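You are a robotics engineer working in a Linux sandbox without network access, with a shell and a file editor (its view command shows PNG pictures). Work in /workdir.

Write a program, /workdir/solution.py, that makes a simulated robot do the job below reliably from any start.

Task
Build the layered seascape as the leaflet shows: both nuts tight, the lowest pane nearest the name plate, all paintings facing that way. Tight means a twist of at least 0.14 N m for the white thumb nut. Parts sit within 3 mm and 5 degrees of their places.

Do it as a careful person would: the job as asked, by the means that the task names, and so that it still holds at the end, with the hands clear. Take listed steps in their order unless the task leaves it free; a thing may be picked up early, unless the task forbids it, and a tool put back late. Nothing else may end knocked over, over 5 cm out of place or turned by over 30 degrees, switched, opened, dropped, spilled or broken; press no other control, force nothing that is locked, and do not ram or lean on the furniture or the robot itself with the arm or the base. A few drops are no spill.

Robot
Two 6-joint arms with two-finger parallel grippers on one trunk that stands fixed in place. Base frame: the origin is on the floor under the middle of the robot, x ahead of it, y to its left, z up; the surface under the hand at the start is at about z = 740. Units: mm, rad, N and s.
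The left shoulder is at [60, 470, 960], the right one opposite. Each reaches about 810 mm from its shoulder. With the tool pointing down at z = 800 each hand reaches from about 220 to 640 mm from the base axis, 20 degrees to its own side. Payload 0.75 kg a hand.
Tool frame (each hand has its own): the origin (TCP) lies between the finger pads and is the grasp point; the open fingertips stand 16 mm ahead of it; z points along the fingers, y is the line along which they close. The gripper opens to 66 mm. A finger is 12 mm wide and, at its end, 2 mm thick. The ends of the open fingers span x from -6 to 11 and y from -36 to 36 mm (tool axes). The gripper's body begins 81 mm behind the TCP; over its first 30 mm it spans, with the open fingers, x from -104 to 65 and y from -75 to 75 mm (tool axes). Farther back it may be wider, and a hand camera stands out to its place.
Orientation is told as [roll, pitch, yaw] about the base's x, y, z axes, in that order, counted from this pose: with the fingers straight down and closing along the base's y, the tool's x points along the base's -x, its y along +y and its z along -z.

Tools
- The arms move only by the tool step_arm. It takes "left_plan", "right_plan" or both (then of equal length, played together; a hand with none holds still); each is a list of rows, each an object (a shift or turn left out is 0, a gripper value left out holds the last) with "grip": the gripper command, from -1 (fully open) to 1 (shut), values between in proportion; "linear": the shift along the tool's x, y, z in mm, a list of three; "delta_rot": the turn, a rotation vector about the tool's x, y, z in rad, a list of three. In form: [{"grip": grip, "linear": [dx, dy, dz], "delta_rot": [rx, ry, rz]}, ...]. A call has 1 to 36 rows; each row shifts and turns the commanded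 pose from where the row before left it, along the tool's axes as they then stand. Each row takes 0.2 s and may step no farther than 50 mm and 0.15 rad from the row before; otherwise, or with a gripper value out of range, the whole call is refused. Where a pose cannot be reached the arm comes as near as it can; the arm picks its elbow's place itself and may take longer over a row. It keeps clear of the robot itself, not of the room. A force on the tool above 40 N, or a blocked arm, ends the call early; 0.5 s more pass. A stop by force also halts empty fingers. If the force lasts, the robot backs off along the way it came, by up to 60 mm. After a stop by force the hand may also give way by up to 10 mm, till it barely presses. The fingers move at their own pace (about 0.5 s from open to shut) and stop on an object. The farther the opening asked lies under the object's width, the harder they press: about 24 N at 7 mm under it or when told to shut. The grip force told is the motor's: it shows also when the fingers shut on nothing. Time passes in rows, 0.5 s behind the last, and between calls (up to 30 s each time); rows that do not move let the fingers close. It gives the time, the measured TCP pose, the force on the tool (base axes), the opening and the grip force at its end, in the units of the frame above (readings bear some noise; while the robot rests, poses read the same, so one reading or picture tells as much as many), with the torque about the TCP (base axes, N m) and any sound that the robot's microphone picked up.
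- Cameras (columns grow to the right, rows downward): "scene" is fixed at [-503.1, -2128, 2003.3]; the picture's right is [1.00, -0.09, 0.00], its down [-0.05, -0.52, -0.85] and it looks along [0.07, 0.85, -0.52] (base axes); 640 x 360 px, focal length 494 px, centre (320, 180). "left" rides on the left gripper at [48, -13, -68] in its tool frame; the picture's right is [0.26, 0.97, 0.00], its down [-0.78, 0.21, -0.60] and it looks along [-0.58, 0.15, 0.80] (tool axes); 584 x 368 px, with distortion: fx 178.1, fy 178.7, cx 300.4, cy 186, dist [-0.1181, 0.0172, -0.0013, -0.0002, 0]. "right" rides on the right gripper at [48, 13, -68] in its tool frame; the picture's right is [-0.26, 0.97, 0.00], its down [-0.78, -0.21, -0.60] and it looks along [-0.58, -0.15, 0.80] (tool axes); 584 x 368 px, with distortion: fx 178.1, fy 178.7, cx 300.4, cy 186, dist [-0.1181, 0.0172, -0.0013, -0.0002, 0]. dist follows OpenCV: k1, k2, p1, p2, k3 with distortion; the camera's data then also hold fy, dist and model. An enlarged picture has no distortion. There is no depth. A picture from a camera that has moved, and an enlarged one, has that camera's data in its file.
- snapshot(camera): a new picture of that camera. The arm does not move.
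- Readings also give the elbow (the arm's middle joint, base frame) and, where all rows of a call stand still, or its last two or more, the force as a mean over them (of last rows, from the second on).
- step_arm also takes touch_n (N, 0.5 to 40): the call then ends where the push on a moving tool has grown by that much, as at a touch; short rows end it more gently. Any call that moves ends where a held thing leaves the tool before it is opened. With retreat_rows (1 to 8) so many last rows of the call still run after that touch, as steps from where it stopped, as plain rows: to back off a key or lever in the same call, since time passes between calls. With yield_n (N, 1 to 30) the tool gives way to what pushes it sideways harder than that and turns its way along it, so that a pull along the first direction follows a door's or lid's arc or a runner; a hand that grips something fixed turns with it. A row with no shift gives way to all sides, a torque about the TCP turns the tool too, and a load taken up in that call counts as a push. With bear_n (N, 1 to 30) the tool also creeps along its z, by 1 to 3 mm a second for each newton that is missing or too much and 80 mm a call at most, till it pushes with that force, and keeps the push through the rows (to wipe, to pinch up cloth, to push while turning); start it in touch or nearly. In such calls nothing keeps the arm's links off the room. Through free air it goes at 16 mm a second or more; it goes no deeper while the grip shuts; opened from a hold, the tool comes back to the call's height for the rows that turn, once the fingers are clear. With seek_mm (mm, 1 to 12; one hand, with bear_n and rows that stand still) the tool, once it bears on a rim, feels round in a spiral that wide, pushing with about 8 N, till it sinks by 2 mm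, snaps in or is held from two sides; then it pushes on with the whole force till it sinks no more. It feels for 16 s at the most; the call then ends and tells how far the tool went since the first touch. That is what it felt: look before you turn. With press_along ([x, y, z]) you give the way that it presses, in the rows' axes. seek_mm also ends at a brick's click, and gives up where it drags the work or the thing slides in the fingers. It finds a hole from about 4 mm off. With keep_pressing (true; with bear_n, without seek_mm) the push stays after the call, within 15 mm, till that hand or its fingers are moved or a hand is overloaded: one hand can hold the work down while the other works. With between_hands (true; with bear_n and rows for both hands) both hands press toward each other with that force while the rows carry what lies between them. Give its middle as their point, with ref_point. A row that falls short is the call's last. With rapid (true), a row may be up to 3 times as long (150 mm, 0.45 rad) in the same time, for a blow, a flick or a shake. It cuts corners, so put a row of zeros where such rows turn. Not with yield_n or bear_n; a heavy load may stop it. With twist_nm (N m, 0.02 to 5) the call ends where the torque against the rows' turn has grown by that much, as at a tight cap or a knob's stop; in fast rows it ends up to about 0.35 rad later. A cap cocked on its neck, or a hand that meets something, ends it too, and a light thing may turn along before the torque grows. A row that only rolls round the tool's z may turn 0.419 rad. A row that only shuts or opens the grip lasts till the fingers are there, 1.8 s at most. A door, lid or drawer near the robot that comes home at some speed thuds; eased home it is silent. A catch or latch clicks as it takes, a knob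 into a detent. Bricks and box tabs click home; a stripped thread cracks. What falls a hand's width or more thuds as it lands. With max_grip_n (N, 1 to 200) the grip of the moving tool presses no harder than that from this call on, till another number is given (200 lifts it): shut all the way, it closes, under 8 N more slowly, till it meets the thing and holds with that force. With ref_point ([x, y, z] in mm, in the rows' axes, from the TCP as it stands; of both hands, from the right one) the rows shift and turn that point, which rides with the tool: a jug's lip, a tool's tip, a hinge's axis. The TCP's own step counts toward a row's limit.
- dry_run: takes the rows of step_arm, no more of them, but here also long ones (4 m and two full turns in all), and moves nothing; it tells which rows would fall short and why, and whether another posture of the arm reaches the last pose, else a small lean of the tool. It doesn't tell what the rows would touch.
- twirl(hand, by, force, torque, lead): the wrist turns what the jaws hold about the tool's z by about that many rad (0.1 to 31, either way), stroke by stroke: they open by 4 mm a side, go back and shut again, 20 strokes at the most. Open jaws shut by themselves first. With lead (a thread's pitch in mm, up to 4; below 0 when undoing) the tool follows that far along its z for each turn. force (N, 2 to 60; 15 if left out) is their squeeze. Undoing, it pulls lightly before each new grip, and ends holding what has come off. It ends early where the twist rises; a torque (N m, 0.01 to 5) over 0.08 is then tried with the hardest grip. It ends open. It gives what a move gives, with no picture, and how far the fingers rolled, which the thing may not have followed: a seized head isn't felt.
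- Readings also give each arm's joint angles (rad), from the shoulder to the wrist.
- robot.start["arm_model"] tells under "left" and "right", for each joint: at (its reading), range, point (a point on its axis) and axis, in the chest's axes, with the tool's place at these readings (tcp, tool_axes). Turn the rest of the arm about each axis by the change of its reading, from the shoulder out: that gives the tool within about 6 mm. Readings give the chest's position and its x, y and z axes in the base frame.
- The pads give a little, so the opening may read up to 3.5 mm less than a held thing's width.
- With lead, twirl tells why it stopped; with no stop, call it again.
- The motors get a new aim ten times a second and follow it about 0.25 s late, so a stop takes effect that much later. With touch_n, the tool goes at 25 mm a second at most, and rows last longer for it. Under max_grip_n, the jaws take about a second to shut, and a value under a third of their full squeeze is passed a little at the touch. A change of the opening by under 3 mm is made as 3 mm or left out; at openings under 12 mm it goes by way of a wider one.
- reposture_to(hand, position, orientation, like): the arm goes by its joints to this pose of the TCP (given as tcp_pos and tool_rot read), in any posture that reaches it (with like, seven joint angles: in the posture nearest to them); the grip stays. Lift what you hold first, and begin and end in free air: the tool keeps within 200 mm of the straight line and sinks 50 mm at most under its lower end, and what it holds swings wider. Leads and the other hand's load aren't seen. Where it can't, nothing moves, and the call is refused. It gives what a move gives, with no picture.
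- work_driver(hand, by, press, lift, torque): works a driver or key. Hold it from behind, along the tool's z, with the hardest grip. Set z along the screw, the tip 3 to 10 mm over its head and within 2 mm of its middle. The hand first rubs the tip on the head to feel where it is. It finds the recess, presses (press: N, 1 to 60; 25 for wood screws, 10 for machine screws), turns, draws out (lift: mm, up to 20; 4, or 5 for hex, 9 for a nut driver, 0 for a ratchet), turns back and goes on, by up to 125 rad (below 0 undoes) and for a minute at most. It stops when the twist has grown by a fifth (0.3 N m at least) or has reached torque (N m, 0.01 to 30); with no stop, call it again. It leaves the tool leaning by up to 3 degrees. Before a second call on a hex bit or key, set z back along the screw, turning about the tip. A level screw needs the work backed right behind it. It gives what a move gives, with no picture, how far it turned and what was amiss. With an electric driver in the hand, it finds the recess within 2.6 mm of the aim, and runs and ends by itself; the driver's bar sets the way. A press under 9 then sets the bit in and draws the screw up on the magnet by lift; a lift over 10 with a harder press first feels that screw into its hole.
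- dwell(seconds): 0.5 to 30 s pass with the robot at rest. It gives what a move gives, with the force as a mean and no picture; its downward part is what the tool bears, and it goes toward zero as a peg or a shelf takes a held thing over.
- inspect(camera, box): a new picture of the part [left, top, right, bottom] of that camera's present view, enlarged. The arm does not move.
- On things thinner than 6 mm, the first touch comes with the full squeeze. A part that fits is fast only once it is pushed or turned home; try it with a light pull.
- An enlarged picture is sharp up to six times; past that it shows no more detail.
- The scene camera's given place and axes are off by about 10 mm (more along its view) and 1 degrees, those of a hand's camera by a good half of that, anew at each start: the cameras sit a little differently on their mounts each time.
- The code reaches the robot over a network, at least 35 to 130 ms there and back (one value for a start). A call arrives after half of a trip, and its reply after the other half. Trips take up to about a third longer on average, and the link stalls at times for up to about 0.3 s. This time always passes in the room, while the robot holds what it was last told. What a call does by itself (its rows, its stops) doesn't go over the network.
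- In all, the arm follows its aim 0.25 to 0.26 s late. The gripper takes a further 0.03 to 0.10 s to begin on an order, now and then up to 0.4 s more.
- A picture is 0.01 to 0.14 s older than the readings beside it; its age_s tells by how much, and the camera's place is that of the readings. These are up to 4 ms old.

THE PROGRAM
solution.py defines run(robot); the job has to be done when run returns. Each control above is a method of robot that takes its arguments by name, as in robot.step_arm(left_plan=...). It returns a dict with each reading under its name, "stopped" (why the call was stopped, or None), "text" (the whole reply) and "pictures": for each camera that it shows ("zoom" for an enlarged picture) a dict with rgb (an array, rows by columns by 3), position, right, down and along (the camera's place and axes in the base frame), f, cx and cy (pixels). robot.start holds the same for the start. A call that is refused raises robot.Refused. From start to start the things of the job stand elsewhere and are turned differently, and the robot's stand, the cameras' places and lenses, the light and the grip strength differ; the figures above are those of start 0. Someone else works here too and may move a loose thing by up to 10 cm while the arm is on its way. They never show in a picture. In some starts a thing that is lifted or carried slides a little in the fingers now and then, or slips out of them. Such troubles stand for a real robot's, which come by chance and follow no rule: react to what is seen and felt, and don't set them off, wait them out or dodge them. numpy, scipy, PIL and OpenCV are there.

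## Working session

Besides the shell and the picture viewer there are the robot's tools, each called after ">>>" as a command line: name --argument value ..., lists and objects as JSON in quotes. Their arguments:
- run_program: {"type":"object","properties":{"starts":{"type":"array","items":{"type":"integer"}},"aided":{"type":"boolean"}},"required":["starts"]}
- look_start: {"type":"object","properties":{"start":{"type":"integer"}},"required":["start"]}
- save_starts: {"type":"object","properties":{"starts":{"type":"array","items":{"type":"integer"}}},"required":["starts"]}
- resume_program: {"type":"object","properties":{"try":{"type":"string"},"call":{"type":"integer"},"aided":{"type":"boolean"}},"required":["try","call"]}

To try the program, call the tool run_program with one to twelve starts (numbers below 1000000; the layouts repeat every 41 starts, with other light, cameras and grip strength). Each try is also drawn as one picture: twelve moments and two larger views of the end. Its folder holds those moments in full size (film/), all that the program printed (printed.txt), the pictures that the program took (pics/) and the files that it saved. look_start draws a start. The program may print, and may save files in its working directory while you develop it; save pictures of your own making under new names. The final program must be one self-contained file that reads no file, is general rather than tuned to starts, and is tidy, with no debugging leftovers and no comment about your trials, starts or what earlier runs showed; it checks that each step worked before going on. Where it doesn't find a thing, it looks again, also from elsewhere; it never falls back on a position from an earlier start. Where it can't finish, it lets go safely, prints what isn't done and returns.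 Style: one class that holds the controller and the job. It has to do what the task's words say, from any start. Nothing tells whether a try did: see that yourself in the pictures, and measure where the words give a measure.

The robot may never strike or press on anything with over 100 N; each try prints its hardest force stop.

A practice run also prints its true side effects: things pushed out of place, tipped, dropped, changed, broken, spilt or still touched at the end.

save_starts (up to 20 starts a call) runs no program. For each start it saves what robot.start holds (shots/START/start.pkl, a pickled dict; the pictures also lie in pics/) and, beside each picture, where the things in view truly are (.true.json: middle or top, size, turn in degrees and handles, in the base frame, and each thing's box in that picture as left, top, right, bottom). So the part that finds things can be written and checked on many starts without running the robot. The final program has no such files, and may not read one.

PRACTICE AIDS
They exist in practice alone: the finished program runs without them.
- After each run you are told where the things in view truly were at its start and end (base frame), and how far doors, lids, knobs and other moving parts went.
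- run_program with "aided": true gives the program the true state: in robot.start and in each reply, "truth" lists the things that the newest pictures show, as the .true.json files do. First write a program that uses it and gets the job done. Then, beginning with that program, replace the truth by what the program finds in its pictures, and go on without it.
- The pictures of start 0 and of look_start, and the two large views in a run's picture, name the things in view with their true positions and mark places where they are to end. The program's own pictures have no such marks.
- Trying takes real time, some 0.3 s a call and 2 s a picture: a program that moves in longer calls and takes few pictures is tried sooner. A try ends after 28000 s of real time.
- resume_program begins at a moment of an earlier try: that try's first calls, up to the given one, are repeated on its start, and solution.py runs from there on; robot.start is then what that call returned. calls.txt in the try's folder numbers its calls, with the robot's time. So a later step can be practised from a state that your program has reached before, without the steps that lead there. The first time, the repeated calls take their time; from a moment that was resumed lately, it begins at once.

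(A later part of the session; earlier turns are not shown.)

```bash
cd /workdir && cat src/a_geom.py src/b_shapes.py
```

```text
"""Builds the layered seascape: light bar, rails, thumb nuts, then the panes.

The hand cameras fit edge models of the parts. One Kalman filter holds the
errors of both arms and the poses of all parts, so that every picture also
calibrates the arm that took it. Units are mm and rad; poses are 4 x 4
matrices, and the geometry helpers work on stacks of them.
"""
import itertools
from types import SimpleNamespace as Record

import cv2
import numpy as np
from numpy import degrees, pi, radians
from numpy.linalg import inv, norm
from scipy.spatial import ConvexHull, KDTree
from scipy.spatial.transform import Rotation

X, Y, Z = np.eye(3)
SIDE = {"left": 1, "right": -1}
OTHER = {"left": "right", "right": "left"}
DOWN = np.diag([-1.0, 1, -1, 1])            # the tool at roll = pitch = yaw = 0
FLOOR = 750.0                               # top of the felt board
TABLE = 740.0


# ---------------------------------------------------------------- geometry

def pose(turn=(0, 0, 0), shift=(0, 0, 0)):
    """The pose with this rotation vector and this position."""
    turn, shift = np.broadcast_arrays(np.asarray(turn, float), np.asarray(shift, float))
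    M = np.zeros(turn.shape[:-1] + (4, 4))
    M[..., :3, :3] = Rotation.from_rotvec(turn.reshape(-1, 3).copy()).as_matrix().reshape(turn.shape + (3,))
    M[..., :3, 3], M[..., 3, 3] = shift, 1
    return M


def spin(axis, angle):
    return pose(np.multiply.outer(angle, axis))


def move(shift):
    return pose(shift=shift)


def twist(M):
    """Rotation vector and position of a pose, as six numbers."""
    turn = Rotation.from_matrix(M[..., :3, :3].reshape(-1, 3, 3)).as_rotvec()
    return np.concatenate([turn.reshape(M.shape[:-2] + (3,)), M[..., :3, 3]], -1)


def untwist(t):
    return pose(t[..., :3], t[..., 3:])


def adjoint(M):
    """Turns a small twist about the frame M into one about the frame that M is given in."""
    turn = M[:3, :3]
    return np.block([[turn, np.zeros((3, 3))], [np.cross(M[:3, 3], turn, axis=0), turn]])


def carry(M, points):
    """Points moved by a pose."""
    return np.asarray(points, float) @ np.swapaxes(M[..., :3, :3], -1, -2) + (
        M[..., None, :3, 3] if np.ndim(points) > 1 else M[..., :3, 3])


def yaw_of(M):
    return np.arctan2(M[..., 1, 0], M[..., 0, 0])


def wrap(angle):
    return (angle + pi) % (2 * pi) - pi


def flat(x, y, yaw, z=FLOOR):
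    """The pose of a thing that stands upright."""
    return pose(np.multiply.outer(yaw, Z), np.stack(np.broadcast_arrays(x, y, z), -1))


def line(a, b, step=20):
    """Poses from just after a to b, along a straight line."""
    way = twist(inv(a) @ b)
    count = 1 + int(max(norm(way[3:]), 150 * norm(way[:3])) / step)
    return a @ untwist(np.outer(np.arange(1, count + 1) / count, way))


def reading_pose(reply, hand):
    turn = Rotation.from_euler("xyz", reply[hand + "_tool_rot"]).as_rotvec()
    return pose(turn, reply[hand + "_tcp_pos"]) @ DOWN


# ---------------------------------------------------------------- the arms

JOINT_LOW = np.array([-2.0, -1.7, 0.2, -3.0, 0.3, -3.02])
JOINT_HIGH = np.array([2.6, 1.2, 2.9, 3.0, 2.17, 3.02])
JOINT_FRICTION = np.array([2.5, 8.0, 7.5, 2.6, 4.5, 3.0]) / 1000
JOINT_GIVE = np.array([0, -3.1, -1.7, -10.0, -6.0, 0]) / 1000       # rad per N m of weight
WORTH_TURNING = np.array([0.7, 2.5, 2.0, 1.5, 1.5, 1.5]) / 1000     # least move for which a joint reverses
REACH = 598.0                               # shoulder to wrist
UPPER_ARM = np.array([59.55, 0, 300])


def shoulder(hand):
    return np.array([60.0, 470 * SIDE[hand], 960])


def links(hand, q):
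    """The frames of the six joints, and last that of the tool."""
    axes = (-SIDE[hand] * Z, Y, Y) + (-SIDE[hand] * Z, Y, -SIDE[hand] * Z)
    steps = (shoulder(hand), 0 * Z, UPPER_ARM, 300 * Z, 0 * Z, 0 * Z)
    frames = [np.eye(4)]
    for k, (axis, step) in enumerate(zip(axes, steps)):
        frames.append(frames[-1] @ pose(np.multiply.outer(q[..., k], axis), step))
    return frames[1:] + [frames[-1] @ move(200 * Z)], axes


def forward(hand, q):
    return links(hand, q)[0][-1]


def stretch(hand, M):
    """Distance from the shoulder to the wrist."""
    return norm(M[..., :3, 3] - 200 * M[..., :3, 2] - shoulder(hand), axis=-1)


def backward(hand, M):
    """Joint angles for a tool pose, elbow up."""
    wrist = M[..., :3, 3] - 200 * M[..., :3, 2] - shoulder(hand)
    upper, crook = norm(UPPER_ARM), np.arctan2(UPPER_ARM[0], UPPER_ARM[2])
    bend = np.arccos(np.clip((norm(wrist, axis=-1) ** 2 - upper ** 2 - 9e4) / (600 * upper), -1, 1))
    bearing = np.arctan2(wrist[..., 1], wrist[..., 0])
    slope = (np.arctan2(norm(wrist[..., :2], axis=-1), wrist[..., 2])
             - np.arctan2(300 * np.sin(bend), upper + 300 * np.cos(bend)))
    W = spin(Y, -slope - bend) @ spin(Z, -bearing) @ M
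    side = SIDE[hand]
    return np.stack([-side * bearing, slope - crook, bend + crook,
                     -side * np.arctan2(W[..., 1, 2], W[..., 0, 2]),
                     np.arccos(np.clip(W[..., 2, 2], -1, 1)),
                     -side * np.arctan2(W[..., 2, 1], -W[..., 2, 0])], -1)


def weight_torques(hand, q):
    """Torque (N m) of the arm's own weight about each joint."""
    frames, axes = links(hand, q)
    masses = ((1, 0.8, UPPER_ARM * 0.6), (2, 0.7, 170 * Z), (5, 0.9, 90 * Z))
    total = np.zeros(np.shape(q))
    for link, mass, centre in masses:
        point = carry(frames[link], centre)
        for k in range(1, min(link, 4) + 1):
            lever = np.cross(point - frames[k][..., :3, 3], -9.8e-3 * mass * Z)
            total[..., k] += ((frames[k][..., :3, :3] @ axes[k]) * lever).sum(-1)
    return total


def within_reach(hand, M):
    """The pose, drawn level toward the shoulder as far as the arm's length asks."""
    wrist = M[:3, 3] - 200 * M[:3, 2] - shoulder(hand)
    share = np.sqrt(max(REACH ** 2 - wrist[2] ** 2, 0)) / norm(wrist[:2])
    return move(min(share - 1, 0) * wrist * [1, 1, 0]) @ M


def effort(hand, M):
    """How awkward a pose is for the arm; infinite where it can't be reached."""
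    q, length = backward(hand, M), stretch(hand, M)
    spare = np.minimum(q - JOINT_LOW, JOINT_HIGH - q).min(-1)
    cost = (np.maximum(length - 560, 0) / 20) ** 2 + (np.maximum(0.3 - spare, 0) / 0.2) ** 2
    return np.where((length < REACH) & (spare > 0) & (M[..., 0, 3] > 215), cost, np.inf)


def grip_for(opening):
    return float(np.clip(1 - opening / 33, -1, 1))


# ---------------------------------------------------------------- shapes

def box(x0, x1, y0, y1, z0, z1):
    return np.array(list(itertools.product((x0, x1), (y0, y1), (z0, z1))), float)


def rod(x, y, *rings, sides=16):
    """A solid of revolution from its (radius, height) rings."""
    angles = np.arange(sides) * 2 * pi / sides
    return np.array([[x + r * np.cos(a), y + r * np.sin(a), z] for r, z in rings for a in angles])


def planes_of(corners):
    planes = ConvexHull(corners).equations
    return planes[np.unique(np.round(planes, 4) + 0.0, axis=0, return_index=True)[1]]


def edge_samples(a, b, left, right, step):
    """Rows of point, stretch of edge, and the normals on its two sides."""
    count = max(1, round(norm(b - a) / step))
    return [np.r_[a + (b - a) * (k + 0.5) / count, (b - a) / count, left, right] for k in range(count)]


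def model(solids, marks=(), step=2.5, coarse=None):
    """The edges of a union of convex solids, and of marks drawn on level faces.

    The coarse boxes stand for the shape where it hides or hinders something.
    """
    hulls = [planes_of(corners) for corners in solids]
    rows, owner = [], []
    for number, corners in enumerate(solids):
        hull = ConvexHull(corners)
        normals = hull.equations[:, :3]
        for face, corner in itertools.product(range(len(normals)), range(3)):
            beside = hull.neighbors[face, corner]
            if beside > face and normals[face] @ normals[beside] < 0.9999:
                ends = corners[np.delete(hull.simplices[face], corner)]
                rows += edge_samples(*ends, normals[face], normals[beside], step)
        owner += [number] * (len(rows) - len(owner))
    rows, owner = np.array(rows), np.array(owner)
    angles = (np.arange(24)[:, None] + 0.37) * pi / 12
    across = np.cross(rows[:, 3:6] / norm(rows[:, 3:6], axis=1)[:, None], rows[:, 6:9])
    probes = rows[:, None, :3] + 0.1 * (np.cos(angles) * rows[:, None, 6:9] + np.sin(angles) * across[:, None])
    inside = np.array([(probes @ h[:, :3].T + h[:, 3] < 1e-6).all(2) for h in hulls])
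    filled = inside.any(0).sum(1)
    joint = filled > inside[owner, np.arange(len(rows))].sum(1)
    rows[joint, 6:] = 0
    rows = list(rows[~joint | ((filled != 12) & (filled < 23))])
    for outline in marks:
        for a, b in zip(outline, np.roll(outline, -1, 0)):
            rows += edge_samples(a, b, Z, Z, step)
    rows = np.array(rows)
    bend = (rows[:, 6:9] * rows[:, 9:]).sum(1)
    coarse = coarse or [np.vstack(solids)]
    return Record(points=rows[:, :3], along=rows[:, 3:6], left=rows[:, 6:9], right=rows[:, 9:],
                  smooth=(bend > 0.9) & (bend < 0.9999), hulls=hulls, corners=coarse[0],
                  outer=[planes_of(c) for c in coarse], cloud=np.vstack([cloud(c, 2.4 * step) for c in coarse]))


def cloud(corners, step):
    """Points all over the faces of a box."""
    low, high = corners.min(0), corners.max(0)
    grid = np.array(list(itertools.product(*(np.linspace(a, b, 2 + int((b - a) / step)) for a, b in zip(low, high)))))
    return grid[((grid == low) | (grid == high)).any(1)]


def hidden(hulls, eye, points):
    """Which points lie behind one of these convex solids."""
    rays = points - eye
    length = norm(rays, axis=1)
    result = np.zeros(len(points), bool)
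    for planes in hulls:
        slope = rays @ planes[:, :3].T / length[:, None]
        meet = -(planes[:, :3] @ eye + planes[:, 3] + 0.05) / np.where(abs(slope) < 1e-9, 1e-9, slope)
        leave = np.minimum(np.where(slope >= 0, meet, np.inf).min(1), length - 0.4)
        result |= np.where(slope < 0, meet, 0).max(1) < leave
    return result


DECK = 22.0                                 # top of the base
CHANNEL_FLOOR = 13.2
PIN_Y = 71.6
STUD_TOP = 56.0
RAIL_HOLE_Y = 6.0
RAIL_HEIGHT = 26.0
NOTCH_FLOOR = 9.0
PITCH = 22.0                                # from notch to notch
PANES = {"sand": 50, "surf": 62, "wave": 74, "boat": 86, "lighthouse": 98, "hill": 110, "sunset": 122}
HOLDERS = [(-200, -275), (-215, 275), (-90, -275), (-130, 275), (-45, 275), (25, -295), (47, 295)]


def base_model():
    """The base, which stands on low feet; its name plate is on the face toward -x."""
    solids, pins = [box(-92, 92, -92, 92, 2.8, CHANNEL_FLOOR)], []
    for s in (1, -1):
        solids += [box(-92, 92, 11.7 * s, 92 * s, CHANNEL_FLOOR, DECK),
                   box(75.8 * s, 92 * s, -11.7, 11.7, CHANNEL_FLOOR, DECK)]
        pins += [rod(x, PIN_Y * s, (3, DECK), (3, DECK + 12.6), (1.9, DECK + 14.2)) for x in (-66, 66)]
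        pins.append(rod(0, PIN_Y * s, (2.7, DECK), (2.7, STUD_TOP - 0.8), (1.9, STUD_TOP)))
    return model(solids + pins, coarse=[box(-92, 92, -92, 92, 0, DECK)] + pins)


def rail_model():
    """A rail; its notches open toward -y."""
    solids = [box(-86, 86, -4.9, 17, 0, RAIL_HEIGHT), box(-86, 86, -16.5, -4.9, 0, NOTCH_FLOOR)]
    tooth = [(8, NOTCH_FLOOR), (8, RAIL_HEIGHT - 4.1), (6.2, RAIL_HEIGHT + 0.06)]
    for middle in (np.arange(8) - 3.5) * PITCH:
        solids.append(np.array([[middle + x * s, y, z] for x, z in tooth for s in (1, -1) for y in (-16.5, -4.9)]))
    return model(solids, [rod(x, RAIL_HOLE_Y, (3.5, RAIL_HEIGHT)) for x in (-66, 0, 66)])


def bar_model():
    lamp = np.array([[-3.2, -3.7, 16], [3.2, -3.7, 16], [3.2, 3.7, 16], [-3.2, 3.7, 16]])
    return model([box(-74.7, 74.7, -10.8, 10.8, 0.2, 15.4)], [lamp + 21.1 * k * X for k in range(-3, 4)],
                 coarse=[box(-75, 75, -11, 11, 0, 16)])


def nut_model():
    """A thumb nut, its open end down. Only its top has a sharp rim."""
    shape = model([rod(0, 0, (7.9, 0), (7.9, 3.1), sides=32),
                   rod(0, 0, (7.9, 3.1), (10.35, 5.3), (10.35, 16.6), (9.1, 18), sides=32)])
    shape.smooth = shape.points[:, 2] < 17.9
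    return shape


def pane_model(height):
    """A pane; its painting faces -y."""
    return model([box(-60, 60, -2.5, 2.5, 0, height)])


def board_model():
    """The felt of the board with the pairs of strips that hold the panes."""
    strips = [box(x + 3.1 * s, x + 10.9 * s, y - 35, y + 35, 0, 11.7) for x, y in HOLDERS for s in (1, -1)]
    return model([box(-273, 273, -378.5, 378.5, -0.5, 0)] + strips, step=4, coarse=strips)


def leaflet_model():
    """The leaflet on its stand; z runs up the sheet."""
    return model([box(0, 12, -210, 210, 0, 300)], step=8)


LEAFLET_ON_BOARD = pose(radians(28) * Y, 76 * X)


def finger_corners(side, opening):
    """The wedge of a finger and the bulge behind it, in the tool frame."""
    waist = [[-13.8, 3.4, -20], [12, 3.4, -20], [15.7, 19, -20], [-12, 19, -20]]
    wedge = np.vstack([box(-1, 9, 0, 1.7, 16.2, 16.2), waist])
    bulge = np.vstack([waist, box(-27, 29, 5, 31, -76, -40)])
    return [(corners + opening / 2 * Y) * [1, side, 1] for corners in (wedge, bulge)]


# The hand in the tool frame: slide, both cameras, wrist.
HAND_SOLIDS = [box(-22, 26, -77, 77, -102, -76), box(20, 66, -26, 26, -92, -64),
               box(-114, -40, -24, 24, -137, -90), box(-42, 42, -42, 42, -245, -102)]
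HAND_CLOUD = np.vstack([cloud(corners, 20) for corners in HAND_SOLIDS + [box(-25, 25, -60, 60, -76, 16)]])
PINCH = np.array([3.0, 0, 9])               # where the pads bear


def hand_solids(opening):
    return finger_corners(1, opening) + finger_corners(-1, opening) + HAND_SOLIDS


def grasps(offsets, height, turns, leans):
    """Tool poses in a thing's frame. The jaws close level; an upright tool is centred on its own axis."""
    offset, turn, lean = (a.ravel() for a in np.meshgrid(offsets, turns, radians(leans)))
    pinch = PINCH - np.outer(lean == 0, PINCH * X)
    return move(np.outer(offset, X) + height * Z) @ spin(Z, turn) @ spin(Y, lean) @ DOWN @ move(-pinch)


def fingers_model(opening):
    """The outlines of the two fingertips."""
    shape = model([finger_corners(side, opening)[0] for side in (1, -1)], step=1.5)
    shape.smooth[:] = True
    near_tip = shape.points[:, 2] > -10
    for field in ("points", "along", "left", "right", "smooth"):
        setattr(shape, field, getattr(shape, field)[near_tip])
    return shape


# ---------------------------------------------------------------- pictures

CLEAR_RAY = np.array([-0.17, 0, 0.985])     # the middle of what a hand camera sees beside the fingers


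def project(view, points, lens):
    """Pixels of points given in the camera's frame; lens holds the errors of focal length and centre."""
    xy = points[..., :2] / np.maximum(points[..., 2:], 1e-3)
    r2 = np.minimum((xy * xy).sum(-1, keepdims=True), 25)
    k1, k2, p1, p2, k3 = view.dist
    a, b = xy[..., :1], xy[..., 1:]
    xy = xy * (1 + r2 * (k1 + r2 * (k2 + r2 * k3))) + np.concatenate(
        [2 * p1 * a * b + p2 * (r2 + 2 * a * a), p1 * (r2 + 2 * b * b) + 2 * p2 * a * b], -1)
    return (xy * (1 + lens[..., :1]) + lens[..., 1:]) * view.focal + view.centre


def sample(image, pixels):
    return cv2.remap(image, pixels[..., 0].astype(np.float32), pixels[..., 1].astype(np.float32),
                     cv2.INTER_LINEAR, borderMode=cv2.BORDER_REPLICATE)


def in_sight(view, points, lens, blockers):
    """Which points of the camera's frame the picture shows."""
    pixels = project(view, points, lens)
    shown = (points[:, 2] > 15) & (pixels > 3).all(1) & (pixels < np.array(view.image.shape[1::-1]) - 4).all(1)
    for hulls, M in blockers:
        back = inv(M)
        shown[shown] = ~hidden(hulls, back[:3, 3], carry(back, points[shown]))
    return shown


def visible_edges(view, shape, M, lens, blockers):
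    """The shape's edges in the picture, and how each moves across itself with the pose and the lens."""
    eye = inv(M)[:3, 3]
    left, right = (((eye - shape.points) * normals).sum(1) >= 0 for normals in (shape.left, shape.right))
    pick = np.flatnonzero(np.where(shape.smooth, left != right, left | right))
    pick = pick[in_sight(view, carry(M, shape.points[pick]), lens, blockers)]
    pick = pick[~hidden(shape.hulls, eye, shape.points[pick])]
    if len(pick) < 8:
        return None
    points = shape.points[pick]
    pixels = project(view, carry(M, points), lens)
    along = project(view, carry(M, points + shape.along[pick]), lens) - pixels
    length = norm(along, axis=1) + 1e-9
    normal = along[:, ::-1] * [1, -1] / length[:, None]
    nudges = np.diag([1e-5] * 3 + [1e-3] * 3 + [1e-5] * 3)
    moved = project(view, carry(M @ untwist(nudges[:, :6]), points), lens + nudges[:, None, 6:])
    return Record(pixels=pixels, normal=normal, weight=np.minimum(length, 6) / 6, pick=pick,
                  slope=((moved - pixels) * normal).sum(2).T / nudges.diagonal())


def edge_peaks(view, edges, reach):
    """Offsets and strengths of the best few picture edges across each model edge."""
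    offsets = np.arange(-reach - 1.5, reach + 1.51, 0.5)
    across = edges.pixels[:, None] + offsets[:, None] * edges.normal[:, None]
    along = (edges.normal[:, ::-1] * [1, -1])[:, None]
    profile = sum(sample(view.image, across + k * along) for k in (-1.5, -0.5, 0.5, 1.5)) / 4
    change = norm(profile[:, 4:] - profile[:, :-4], axis=2)
    before, here, after = change[:, :-2], change[:, 1:-1], change[:, 2:]
    contrast = here / (profile[:, 3:-3].mean(2) + 70)
    strength = np.where((here > before) & (here >= after), np.clip((contrast - 0.025) / 0.12, 0, 1), 0)
    offset = offsets[3:-3] + 0.25 * (before - after) / np.minimum(before - 2 * here + after, -1e-6)
    best = np.argsort(-(strength > 0).astype(float) * contrast, axis=1)[:, :3 + int(reach / 8)]
    return np.take_along_axis(offset, best, 1), np.take_along_axis(strength, best, 1)


def fit_edges(view, shape, M, lens, spread, blockers):
    """Fits a shape expected at M in the camera's frame; spread is the covariance of pose and lens.

    Gives the pose and lens found, the share of the edges that the picture
    bears out, and what the picture alone tells about the nine numbers.
    """
    rng = np.random.default_rng(0)
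    prior = inv(spread)
    gone = np.zeros(9)
    for width, starts in ((1.0, 80), (0.3, 24), (0.0, 1), (0.0, 1)):
        edges = visible_edges(view, shape, M, lens, blockers)
        if edges is None:
            return None
        J = edges.slope
        doubt = width * np.percentile(np.sqrt((J @ spread * J).sum(1)), 80)
        reach = np.clip(round(3 * doubt), 3, 50)
        offset, strength = edge_peaks(view, edges, reach)
        steps = rng.standard_normal((starts, 9)) @ np.linalg.cholesky(spread).T * width
        steps[0] = 0
        for scale in np.geomspace(np.clip(doubt / 2, 1.2, 8), 1.0, 8 if width else 3):
            miss = offset - (steps @ J.T)[:, :, None]
            pull = strength / (1 + (miss / scale) ** 2) ** 2
            miss = np.take_along_axis(miss, pull.argmax(2)[..., None], 2)[..., 0]
            pull = pull.max(2) * edges.weight / scale ** 2
            information = (pull[..., None] * J).transpose(0, 2, 1) @ J
            push = (pull * miss) @ J
            step = np.linalg.solve(information + prior, (push - (steps + gone) @ prior)[..., None])[..., 0]
            steps += step
        miss = offset - (steps @ J.T)[:, :, None]
        support = (strength * np.exp(-(miss / 1.2) ** 2)).max(2) @ edges.weight
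        best = np.argmax(support - 0.5 * ((steps + gone) @ prior * (steps + gone)).sum(1))
        M, lens, gone = M @ untwist(steps[best, :6]), lens + steps[best, 6:], gone + steps[best]
    return Record(pose=M, lens=lens, share=support[0] / edges.weight.sum(), size=edges.weight.sum(),
                  information=information[0], push=push[0] - information[0] @ step[0],
                  surprise=np.sqrt(gone @ prior @ gone))


CELL = 2.5                                  # of the top view of the table
GRID = np.stack(np.meshgrid(np.arange(170, 850, CELL), np.arange(-520, 680, CELL), indexing="ij"), -1)


def warmth(logs):
    return logs[..., 0] - logs[..., 2]


def whiteness(logs):
    return logs[..., 2] - 0.5 * abs(warmth(logs) - 0.1)


def brownness(logs):
    return 0.7 * warmth(logs) - logs[..., 1]


def patches(feature, known, size, gap, yaws, count):
    """Rectangles in a top view where the feature is higher than on all four sides: (contrast, x, y, yaw)."""
    side = int(norm(feature.shape)) + 1
    half, rim = np.array(size) / 2 / CELL, 3
    best, best_yaw = np.full(feature.shape, -9.0), np.zeros(feature.shape)
    for yaw in yaws:
        turn = cv2.getRotationMatrix2D((feature.shape[1] / 2, feature.shape[0] / 2), -degrees(yaw), 1)
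        turn[:, 2] += side / 2 - np.array(feature.shape[::-1]) / 2
        layers = cv2.warpAffine(np.dstack([feature * known, known, feature ** 2 * known]).astype(np.float32),
                                turn, (side, side))
        inner = cv2.blur(layers, tuple(int(h * 0.85) * 2 + 1 for h in half[::-1]))
        mean = inner[..., 0] / (inner[..., 1] + 1e-6)
        rough = np.sqrt(np.maximum(inner[..., 2] / (inner[..., 1] + 1e-6) - mean ** 2, 0))
        steps = []
        for axis in (0, 1):
            kernel = [rim, rim]
            kernel[axis] = int(half[1 - axis]) * 2 + 1
            strip = cv2.blur(layers[..., :2], tuple(kernel))
            for sign in (1, -1):
                beside = np.roll(strip, sign * round(half[axis] + gap / CELL + rim / 2), axis)
                steps.append((mean * beside[..., 1] - beside[..., 0]) / np.maximum(beside[..., 1], 0.5))
        score = (np.min(steps, 0) + np.mean(steps, 0) - rough) / 2 * (inner[..., 1] > 0.5)
        score = cv2.warpAffine(score, turn, feature.shape[::-1], flags=cv2.WARP_INVERSE_MAP | cv2.INTER_LINEAR)
        best_yaw[score > best], best = yaw, np.maximum(best, score)
    found = []
    for _ in range(count):
        cell = np.unravel_index(best.argmax(), best.shape)
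        found.append((best[cell], *GRID[cell], best_yaw[cell]))
        best[norm(GRID - GRID[cell], axis=2) < max(size) / 4 + 12] = -9
    return found


def find_board(warm, known):
    """Where the felt's rim and the holders best fit a top view of warmth."""
    side = np.arange(-270.0, 100, 5)
    rims = [(np.c_[side, 0 * side + 380 * s], [0, s]) for s in (1, -1)]
    rims.append((np.c_[np.full(150, -275.0), np.linspace(-375, 375, 150)], [-1, 0]))
    rims += [(np.c_[np.full(12, x - 11.0), np.linspace(y - 25, y + 25, 12)], [1, 0]) for x, y in HOLDERS]
    warmer, colder = (np.vstack([points + 6 * s * np.array(way) for points, way in rims]) for s in (1, -1))
    warm = np.where(known, np.clip(warm, -0.1, 0.6), 0.25).astype(np.float32)
    best = (-np.inf,)
    for yaw in radians(np.arange(-30, 30.1, 1.5)):
        kernel = np.zeros((401, 401), np.float32)
        for points, sign in ((warmer, 1), (colder, -1)):
            np.add.at(kernel, tuple(np.round(points @ spin(Z, yaw)[:2, :2].T / CELL + 200).astype(int).T), sign)
        score = cv2.filter2D(warm, -1, cv2.GaussianBlur(kernel, (0, 0), 1), borderType=cv2.BORDER_REPLICATE)
        best = max(best, (score.max(), *GRID[np.unravel_index(score.argmax(), score.shape)], yaw))
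    return flat(*best[1:])
```

```bash
cd /workdir && cat src/c_core.py src/d_motion.py
```

```text
# Prior spread of an arm's errors: joint zeros, sag, shoulder, camera mount, lens, passing slack.
ARM_SPREAD = np.r_[[0.025] * 3, [0.035] * 2, 0.05, 0.002, 0.003, 0.02, 0.02, 0.004, 0.004, 2.0,
                   [0.01] * 3, [4.0] * 3, 0.01, 0.01, 0.01, 0.0012, 0.0015, 0.0015, [0.003] * 3]
ZEROS, SAG, ROOT, MOUNT, LENS, SLACK = (slice(a, b) for a, b in itertools.pairwise((0, 6, 10, 13, 19, 22, 28)))


# What no single fit is trusted beyond: turn, shift, lens (as variances).
FIT_FLOOR = np.array([0.0015] * 3 + [0.15] * 3 + [0.001] * 3) ** 2


def resting(M, shift, yaw):
    """Covariance of the pose of a thing that lies on something level."""
    return spread_about(inv(move(M[:3, 3])) @ M, [0.003, 0.003, yaw, shift, shift, 0.25])


def spread_about(M, deviations):
    """Covariance of a thing's pose M, from deviations about the axes of the frame that M is given in."""
    change = adjoint(inv(M)) * deviations
    return change @ change.T


IN_HOLDER = np.diag([0.012, 0.003, 0.005, 2.0, 0.5, 0.3]) ** 2
IN_SEAT = np.diag([0.004, 0.003, 0.004, 0.4, 0.4, 0.2]) ** 2
ASKEW = np.diag([0.04, 0.03, 0.01, 1.0, 1.0, 2.0]) ** 2    # of a thing that may have missed its seat
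SLIP = np.array([0.003, 0.03, 0.003, 2.0, 0.15, 2.0])      # of a held thing, about the tool's axes

# Where the left hand looks from: x, y, z, and in degrees its yaw and its lean ahead and outward.
SURVEY = ((310, 320, 1000, 0, 0, 0), (330, 200, 960, 70, 10, -20), (320, 120, 990, 20, 12, 0),
          (400, 130, 1000, -90, 0, 0), (440, 110, 980, -30, 25, -15), (600, 280, 1010, -90, 18, 0),
          (480, 330, 1010, -20, 5, 0))


HOVER = 35.0                                # the hand looks from this far over a grasp
SPREAD = 16.0                               # the jaws open this much wider than a thing

BAR_SEATS = flat(0, 0, np.array([0, pi]), CHANNEL_FLOOR)


def rail_seat(side):
    return flat(0, side * (PIN_Y - RAIL_HOLE_Y), (1 - side) * pi / 2, DECK)


def nut_seats(side):
    return flat(0, side * PIN_Y, np.arange(6) * pi / 3, DECK + RAIL_HEIGHT)


def pane_seat(number):
    return flat((number - 3) * PITCH, 0, -pi / 2, DECK + NOTCH_FLOOR)


# Ways into the seats, as rows of roll and pitch in degrees, shift, and height of the lowest corner.
# A tilted part enters with one corner, well inside, and then moves over to the walls beside that corner.
BAR_WAY = ((10, 2.5, -2, 2, 12), (10, 2.5, -2, 2, 6.3), (10, 2.5, 1, -1, 6.3), (2, 0.5, 0.7, -0.7, 4.5), (0, 0, 0, 0, 2.5))
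RAIL_WAY = ((0, 0, 0, 0, 37), (0, 0, 0, 0, 28), (0, 0, 0, 0, 17), (0, 0, 0, 0, 8), (0, 0, 0, 1, 0))
NUT_WAY = ((0, 0, 0, 0, 11), (0, 0, 0, 0, 6.5))
PANE_WAY = ((0, 5, -2.5, 0, 20), (0, 5, -2.5, 0, 11.5), (0, 5, 2, 0, 11.5), (0, 1, 1.2, 0, 9), (0, 0, 0, 0, 1))


def way_in(thing):
    """The thing's poses on its way in, in the frame of its seat."""
    steps = np.array(thing.way, float)
    turns = pose(radians(steps[:, :3]) * [1, 1, 0])
    return move(steps[:, 2:] - np.outer(carry(turns, thing.shape.corners)[..., 2].min(1), Z)) @ turns


def upright_only(nut):
    """Rules out the grasps that can't spin the nut about its axis."""
    return np.where((nut.grasps[:, 2, 2] < -0.999) & (nut.grasps[:, 2, 3] < 22), 0, np.inf)


class SeascapeBuilder:
    """Controller and job."""

    def __init__(self, robot):
        self.robot = robot
        self.reply = robot.start
        self.state = np.zeros(2 * len(ARM_SPREAD))
        self.cov = np.diag(np.tile(ARM_SPREAD, 2) ** 2)
        self.things = []
        self.arms = {}
        for number, hand in enumerate(SIDE):
            q = backward(hand, reading_pose(self.reply, hand))
            self.arms[hand] = Record(block=np.arange(len(ARM_SPREAD)) + number * len(ARM_SPREAD),
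                                     q=q, slack_at=q, aim=q, way=np.zeros(6), trim=np.zeros((2, 6)),
                                     synced=False, held=None)
        for hand, arm in self.arms.items():
            arm.wide = self.view_of(hand, robot.start["pictures"][hand])
        leans, both_ways = np.arange(-56, 57, 8), (0, pi)
        self.base = self.add("base", base_model(), least_size=25, least_share=0.6, width=22,
                             grasps=grasps((-40, -20, 0, 20, 40), DECK + 9, both_ways, leans[2:-2]))
        self.board = self.add("board", board_model(), least_size=25, least_share=0.5)
        self.leaflet = self.add("leaflet", leaflet_model())
        self.bar = self.add("light bar", bar_model(), least_size=12, least_share=0.6, feature=whiteness, width=22,
                            grasps=grasps((-40, -20, 0, 20, 40), 14.5, both_ways, leans), way=BAR_WAY)
        self.rails = [self.add("rail", rail_model(), least_size=15, least_share=0.52, feature=brownness, width=33.5,
                               grasps=grasps((-33, -11, 11, 33), 16, both_ways, leans), way=RAIL_WAY)
                      for _ in range(2)]
        nut_grasps = np.vstack([grasps(0, height, np.arange(24) * pi / 12, leans) for height in (11, 16)])
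        self.nuts = [self.add("nut", nut_model(), least_size=4, least_share=0.55, feature=whiteness, width=20.7,
                              grasps=nut_grasps, way=NUT_WAY) for _ in range(2)]
        self.panes = [self.add(name + " pane", pane_model(height), least_size=10, least_share=0.42, width=5,
                               grasps=grasps((-20, -10, 0, 10, 20), height - 13, both_ways, leans), way=PANE_WAY)
                      for name, height in PANES.items()]

    # ------------------------------------------------------------ estimation

    def bend(self, hand, q, errors):
        """How far the joints truly are from their readings."""
        sag = np.zeros(errors.shape[:-1] + (6,))
        sag[..., 1:5] = errors[..., SAG]
        return errors[..., ZEROS] + errors[..., SLACK] + sag * weight_torques(hand, q)

    def root(self, hand, errors):
        lean = errors[..., ROOT]
        return pose(lean * [1, 1, 0], shoulder(hand) + lean * Z) @ move(-shoulder(hand))

    def tool(self, hand, q=None, state=None):
        """Where the tool truly is at these joint readings."""
        arm = self.arms[hand]
        q = arm.q if q is None else q
        errors = (self.state if state is None else state)[..., arm.block]
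        return self.root(hand, errors) @ forward(hand, q + self.bend(hand, q, errors))

    def joints(self, hand, M):
        """The joint readings at which the tool truly is at M."""
        errors = self.state[self.arms[hand].block]
        q = backward(hand, inv(self.root(hand, errors)) @ M)
        return q - self.bend(hand, q, errors)

    def camera(self, view, state=None):
        state = self.state if state is None else state
        mount = untwist(state[..., self.arms[view.hand].block[MOUNT]])
        return self.tool(view.hand, view.q, state) @ view.mount @ mount

    def lens(self, view, state=None):
        return (self.state if state is None else state)[..., self.arms[view.hand].block[LENS]]

    def frame(self, carrier, state=None):
        """The pose of a hand or a thing; with None, of the room."""
        state = self.state if state is None else state
        if carrier is None:
            return np.eye(4)
        if isinstance(carrier, str):
            return self.tool(carrier, state=state)
        return self.frame(carrier.carrier, state) @ carrier.pose @ untwist(state[..., carrier.block])

    def add(self, name, shape, **more):
        """A new thing, not yet found."""
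        size = len(self.state)
        self.state, self.cov = np.pad(self.state, (0, 6)), np.pad(self.cov, (0, 6))
        thing = Record(name=name, shape=shape, block=np.arange(size, size + 6), carrier=None, pose=None, **more)
        self.things.append(thing)
        return thing

    def known(self, thing):
        return thing.pose is not None and (not isinstance(thing.carrier, Record) or self.known(thing.carrier))

    def put(self, thing, carrier, M, spread):
        """Forgets where the thing was: it is at M in its carrier's frame."""
        thing.carrier, thing.pose = carrier, M
        self.cov[thing.block] = self.cov[:, thing.block] = 0
        self.doubt(thing, spread)

    def doubt(self, thing, spread):
        self.cov[np.ix_(thing.block, thing.block)] += spread

    def expect(self, view, place, about=None):
        """The pose in the camera's frame, the lens, and their slopes over the state.

        place gives the pose in the room for a stack of states.
        """
        states = self.state + 1e-5 * np.eye(len(self.state) + 1)[:, 1:]
        M = inv(self.camera(view, states)) @ place(states)
        values = np.c_[twist(inv(M[0] if about is None else about) @ M), self.lens(view, states)]
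        return M[0], values[0], (values[1:] - values[0]).T / 1e-5

    def blockers(self, view, thing):
        """What may hide the thing, in the camera's frame."""
        back = inv(self.camera(view))
        result = [(other.shape.outer, back @ self.frame(other))
                  for other in self.things if other is not thing and self.known(other)]
        return result + [(hulls, back @ self.tool(hand, q)) for hand, q, hulls in view.hands]

    def sight(self, view, shape, place, blockers, more=0):
        """Fits a shape near where it is expected; more adds to the covariance of its pose."""
        self.attend(view.hand, view.q)
        M, values, slopes = self.expect(view, place)
        spread = slopes @ self.cov @ slopes.T + np.diag(FIT_FLOOR)
        spread[:6, :6] += more
        return fit_edges(view, shape, M, values[6:], spread, blockers)

    def absorb(self, view, place, fit):
        """Kalman update with a fit."""
        soften = inv(np.eye(9) + fit.information * FIT_FLOOR)
        information, push = soften @ fit.information, soften @ fit.push
        before = self.state
        for _ in range(2):
            _, values, slopes = self.expect(view, place, fit.pose)
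            miss = values - np.r_[np.zeros(6), fit.lens] + slopes @ (before - self.state)
            gain = self.cov @ slopes.T @ inv(np.eye(9) + information @ slopes @ self.cov @ slopes.T)
            self.state = before + gain @ (push - information @ miss)
        self.cov -= gain @ information @ slopes @ self.cov
        self.cov = (self.cov + self.cov.T) / 2
        for thing in self.things:
            if thing.pose is not None:
                thing.pose = thing.pose @ untwist(self.state[thing.block])
            self.state[thing.block] = 0

    def see(self, view, thing, motion=None):
        """Takes in what the picture tells of the thing. False if it isn't there, None if out of sight.

        motion is the covariance of a usual move since it was last seen; far less and far more are tried too.
        """
        def place(states):
            return self.frame(thing, states)
        blockers, best = self.blockers(view, thing), None
        for level, more in enumerate([0] if motion is None else [0.01 * motion, motion, 16 * motion]):
            fit = self.sight(view, thing.shape, place, blockers, more)
            if fit is None or fit.size < thing.least_size:
                continue
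            merit = fit.share - 0.04 * level - 0.04 * max(fit.surprise - 3.5, 0)
            if best is None or merit > best[0]:
                best = merit, fit, more
        if best is None:
            return None
        if best[0] < thing.least_share:
            return False
        self.doubt(thing, best[2])
        self.absorb(view, place, best[1])
        return True

    def see_fingers(self, view):
        """The fingertips show how the camera sits on the hand."""
        def place(states):
            return self.tool(view.hand, view.q, states)
        fit = self.sight(view, fingers_model(self.opening(view.hand)), place, [])
        if fit is not None and fit.share > 0.6:
            self.absorb(view, place, fit)

    def view_of(self, hand, picture):
        axes = np.eye(4)
        axes[:3] = np.array([picture[key] for key in ("right", "down", "along", "position")]).T
        hands = [(name, arm.q, [planes_of(corners) - [0, 0, 0, 1 if name == hand else 4]
                                for corners in hand_solids(self.opening(name))[:4 if name == hand else None]])
                 for name, arm in self.arms.items()]
        return Record(hand=hand, q=self.arms[hand].q, image=picture["rgb"].astype(np.float32), hands=hands,
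                      mount=inv(reading_pose(self.reply, hand)) @ untwist(twist(axes)),
                      focal=np.array([picture["f"], picture.get("fy", picture["f"])]),
                      centre=np.array([picture["cx"], picture["cy"]]) - 0.5,
                      dist=picture.get("dist", np.zeros(5)))

    def opening(self, hand):
        return self.reply[hand + "_opening"]

    def attend(self, hand, q):
        """Makes the arm's slack that of this posture: it changes as the arm moves."""
        arm = self.arms[hand]
        travel = abs(q - arm.slack_at).max()
        if travel > 0.002:
            slack, kept = arm.block[SLACK], 0.95 * np.exp(-travel / 0.6)
            self.state[slack] *= kept
            self.cov[slack] *= kept
            self.cov[:, slack] *= kept
            self.cov[slack, slack] += (1 - kept ** 2) * ARM_SPREAD[SLACK] ** 2
            arm.slack_at = q

    def call(self, control, **arguments):
        reply = getattr(self.robot, control)(**arguments)
        if "left_tcp_pos" in reply:
            self.reply = reply
            for hand, arm in self.arms.items():
                arm.q = backward(hand, reading_pose(reply, hand))
                self.attend(hand, arm.q)
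        return reply

    def photograph(self, hand, points=None):
        """A new picture: of the whole view, or enlarged round these points of the room."""
        arm = self.arms[hand]
        if points is None:
            return self.view_of(hand, self.call("snapshot", camera=hand)["pictures"][hand])
        wide = Record(**{**vars(arm.wide), "q": arm.q})
        pixels = project(wide, carry(inv(self.camera(wide)), points), self.lens(wide))
        size = np.array(wide.image.shape[1::-1])
        low, high = np.clip(pixels.min(0) - 8, 0, size), np.clip(pixels.max(0) + 8, 0, size)
        half = size * np.clip(((high - low) / size).max(), 0.2, 1) / 2
        middle = np.clip((low + high) / 2, half, size - half)
        part = [int(round(v)) for v in np.r_[middle - half, middle + half]]
        return self.view_of(hand, self.call("inspect", camera=hand, box=part)["pictures"]["zoom"])

    # ------------------------------------------------------------ motion

    def lag(self, hand, q, way):
        """How far the aim must lead each joint, against its weight and its friction."""
        weight = weight_torques(hand, q)
        friction = JOINT_FRICTION + 0.00155 * abs(weight) * [0, 1, 0, 0, 0, 0]
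        return weight * JOINT_GIVE + way * friction + self.arms[hand].trim[(way > 0).astype(int), range(6)]

    def lose_aim(self, hand):
        """After a stop or a move of the robot's own, the aim is only known roughly."""
        arm = self.arms[hand]
        arm.way, arm.synced = np.zeros(6), False
        arm.aim = arm.q + self.lag(hand, arm.q, arm.way)

    def sync(self, hand):
        """Sets the aim outright, in free air; rows only tell how it changes."""
        self.lose_aim(hand)
        M = forward(hand, self.arms[hand].aim) @ DOWN
        try:
            reply = self.call("reposture_to", hand=hand, position=M[:3, 3].tolist(),
                              orientation=Rotation.from_matrix(M[:3, :3]).as_euler("xyz").tolist(),
                              like=list(self.reply[hand + "_joint angles"]))
            self.arms[hand].synced = not reply["stopped"]
        except self.robot.Refused:
            pass

    def drive(self, hand, path, pace=1.0, free=True, grip=None):
        """Moves through these joint readings. In free air, learns from where the arm comes to rest."""
        arm = self.arms[hand]
        q, aims = arm.q, [arm.aim]
        for target in path:
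            way = np.where(abs(target - q) > WORTH_TURNING, np.sign(target - q), arm.way)
            if (way != arm.way)[1:3].any():
                aims.append(q + self.lag(hand, q, way))
            aims.append(target + self.lag(hand, target, way))
            q, arm.way = target, way
        rows = []
        for a, b in itertools.pairwise(aims):
            poses = forward(hand, np.linspace(a, b, 9))
            steps = twist(inv(poses[:-1]) @ poses[1:])
            size = max(norm(steps[:, :3], axis=1).max() / 0.14, norm(steps[:, 3:], axis=1).max() / 46) * 8
            poses = forward(hand, np.linspace(a, b, int(size / pace) + 2))
            rows += [{"delta_rot": step[:3].tolist(), "linear": step[3:].tolist()}
                     for step in twist(inv(poses[:-1]) @ poses[1:])]
        if grip is not None:
            rows[0]["grip"] = grip
        rows.append({})
        arm.aim = aims[-1]
        for first in range(0, len(rows), 36):
            stopped = self.call("step_arm", **{hand + "_plan": rows[first:first + 36]})["stopped"]
            if stopped:
                self.lose_aim(hand)
            if arm.held is not None and not self.holding(hand, arm.held):
                raise LookupError(f"the {arm.held.name} has left the fingers")
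            if stopped:
                return False
        if free:
            miss = np.clip(q - arm.q, -0.02, 0.02)
            arm.trim += np.where([arm.way <= 0, arm.way > 0], 0.3, 0.1) * miss
        return True

    def glide(self, hand, poses, **options):
        """Moves the tool through these poses, straight from each to the next."""
        path = np.vstack([line(a, b) for a, b in itertools.pairwise([self.tool(hand), *poses])])
        return self.drive(hand, self.joints(hand, path), **options)

    def lower(self, hand, goal):
        """A short step that may meet something; false if the tool stays above the goal."""
        return self.glide(hand, [goal], pace=0.3, free=False) and (self.tool(hand) - goal)[2, 3] < 3.5

    def obstacles(self, *skip):
        """Points on all things that stand on the table or the base, but these."""
        return np.vstack([np.empty((0, 3))] + [
            carry(self.frame(thing), thing.shape.cloud) for thing in self.things
            if self.known(thing) and not isinstance(thing.carrier, str) and not any(thing is s for s in skip)])

    def around(self, hand):
        """Points on everything that this hand must not touch on its way."""
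        other = self.arms[OTHER[hand]]
        load = [] if other.held is None else [carry(other.held.pose, other.held.shape.cloud)]
        return np.vstack([self.obstacles(), carry(self.tool(OTHER[hand]), np.vstack([HAND_CLOUD] + load))])

    def ground(self, points):
        """Height of the felt or the table under these points; far from the board, of what may stand there."""
        if not self.known(self.board):
            return FLOOR + 130 + 0 * points[..., 0]
        beyond = (abs(carry(inv(self.frame(self.board)), points)[..., :2]) - [275, 380]).max(-1)
        return np.where(beyond < 0, FLOOR, TABLE + np.clip(beyond - 60, 0, 60))

    def clearance(self, tools, opening, points, load=None):
        """Least gap round a hand at each of these poses; load holds the corners of what it carries."""
        solids = hand_solids(opening) + ([] if load is None else [load])
        corners = carry(tools, np.vstack(solids))
        gaps = (corners[..., 2] - self.ground(corners)).min(1) + 5
        hulls = [planes_of(corners).astype(np.float32) for corners in solids]
        for number, tool in enumerate(tools):
            local = carry(inv(tool), points).astype(np.float32)
            local = local[(abs(local[:, :2]) < 160).all(1) & (local[:, 2] < 170)]
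            for planes in hulls:
                gaps[number] = (planes[:, :3] @ local.T + planes[:, 3:]).max(0).min(initial=gaps[number])
        return gaps

    def travel(self, hand, goal, grip=None):
        """Goes to a pose in free air, over whatever is in the way."""
        if not self.arms[hand].synced:
            self.sync(hand)
        held = self.arms[hand].held
        load = None if held is None else carry(held.pose, held.shape.corners)
        opening = self.opening(hand) if grip is None else max(self.opening(hand), 33 * (1 - grip))
        start, points, best = self.tool(hand), self.around(hand), (-np.inf, None)
        for rise in (None, 0, 25, 50, 80, 110, 150, 200):
            if rise is None:
                path = self.joints(hand, np.array([goal]))
            else:
                top = max(start[2, 3], goal[2, 3]) + rise
                up, down = (within_reach(hand, move((top - M[2, 3]) * Z) @ M) for M in (start, goal))
                path = self.joints(hand, np.vstack([line(start, up, 60), [down], line(down, goal, 60)]))
            dense = np.vstack([np.linspace(a, b, 2 + int(abs(b - a).max() / 0.04))
                               for a, b in itertools.pairwise([self.arms[hand].q, *path])])
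            gaps = self.clearance(self.tool(hand, dense), opening, points, load)
            moved = np.r_[0, np.cumsum(norm(np.diff(self.tool(hand, dense)[:, :3, 3], axis=0), axis=1))]
            wanted = np.minimum(18, np.minimum(gaps[0] + 0.1 * moved, gaps[-1] + 0.1 * (moved[-1] - moved)) - 2)
            if (gaps - wanted).min() > best[0]:
                best = (gaps - wanted).min(), path
            if best[0] >= 0:
                break
        return self.drive(hand, best[1], pace=1.0 if held is None else 0.8, grip=grip)

    def withdraw(self, hand):
        """Takes the hand out of the other one's way."""
        rest = flat(300, 330 * SIDE[hand], 0, 1000) @ DOWN
        if norm(self.tool(hand)[:3, 3] - rest[:3, 3]) > 30:
            self.travel(hand, rest)

    def grip(self, hand, opening):
        """Sets the opening; 0 is the full squeeze."""
        self.call("step_arm", **{hand + "_plan": [{"grip": grip_for(opening)}]})

    def lookout(self, target, distance, toward, hands):
        """A hand and a pose from which its camera sees this point clear of the fingers, looking about that way."""
        leans = radians([[x, y, 0] for x in range(-60, 61, 12) for y in range(-60, 61, 12) if np.hypot(x, y) < 65])
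        turns = (pose(leans)[:, None] @ spin(Z, np.arange(12) * pi / 6) @ DOWN).reshape(-1, 4, 4)
        turns, ranges = np.tile(turns, (3, 1, 1)), np.repeat([1, 1.3, 1.7], len(turns))
        rays = carry(turns, CLEAR_RAY)
        eyes = target - distance * ranges[:, None] * rays
        blocked = np.zeros(len(eyes), bool)
        for thing in filter(self.known, self.things):
            back = inv(self.frame(thing))
            blocked |= hidden(thing.shape.outer, carry(back, target), carry(back, eyes)) & ~hidden(
                thing.shape.outer, carry(back, target), carry(back, target - rays))
        options = []
        for hand in hands:
            arm = self.arms[hand]
            busy = self.arms[OTHER[hand]].held is not None
            points = self.around(hand) if busy else self.obstacles()
            tools = move(eyes - carry(turns, arm.wide.mount[:3, 3])) @ turns
            cost = (effort(hand, tools) + 0.4 * norm(backward(hand, tools) - arm.q, axis=1) + 3 * ranges
                    + 6 * norm(rays - toward / norm(toward), axis=1) + np.where(blocked, np.inf, 0))
            for batch in np.argsort(cost)[:600].reshape(-1, 20):
                free = batch[np.isfinite(cost[batch]) & (self.clearance(tools[batch], 66, points) > 20 + 15 * busy)]
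                if len(free):
                    options.append((cost[free[0]], hand, tools[free[0]]))
                    break
        return min(options, key=lambda option: option[0])[1:] if options else None

    def view_from(self, target, distance, toward=-Z, points=None):
        """Takes the camera of an empty hand to where it sees this point, and gives its picture."""
        found = self.lookout(target, distance, toward, [hand for hand in SIDE if self.arms[hand].held is None])
        if found is None:
            return None
        hand, tool = found
        self.make_room(hand, tool)
        self.travel(hand, tool, grip=-1)
        return self.photograph(hand, points)

    def make_room(self, hand, tool):
        """Withdraws the other hand, if it is idle and near this one's way."""
        other = self.tool(OTHER[hand])[:3, 3]
        near = min(SIDE[hand] * (M[1, 3] - other[1]) for M in (tool, self.tool(hand))) < 300
        if near and self.arms[OTHER[hand]].held is None:
            self.withdraw(OTHER[hand])
```

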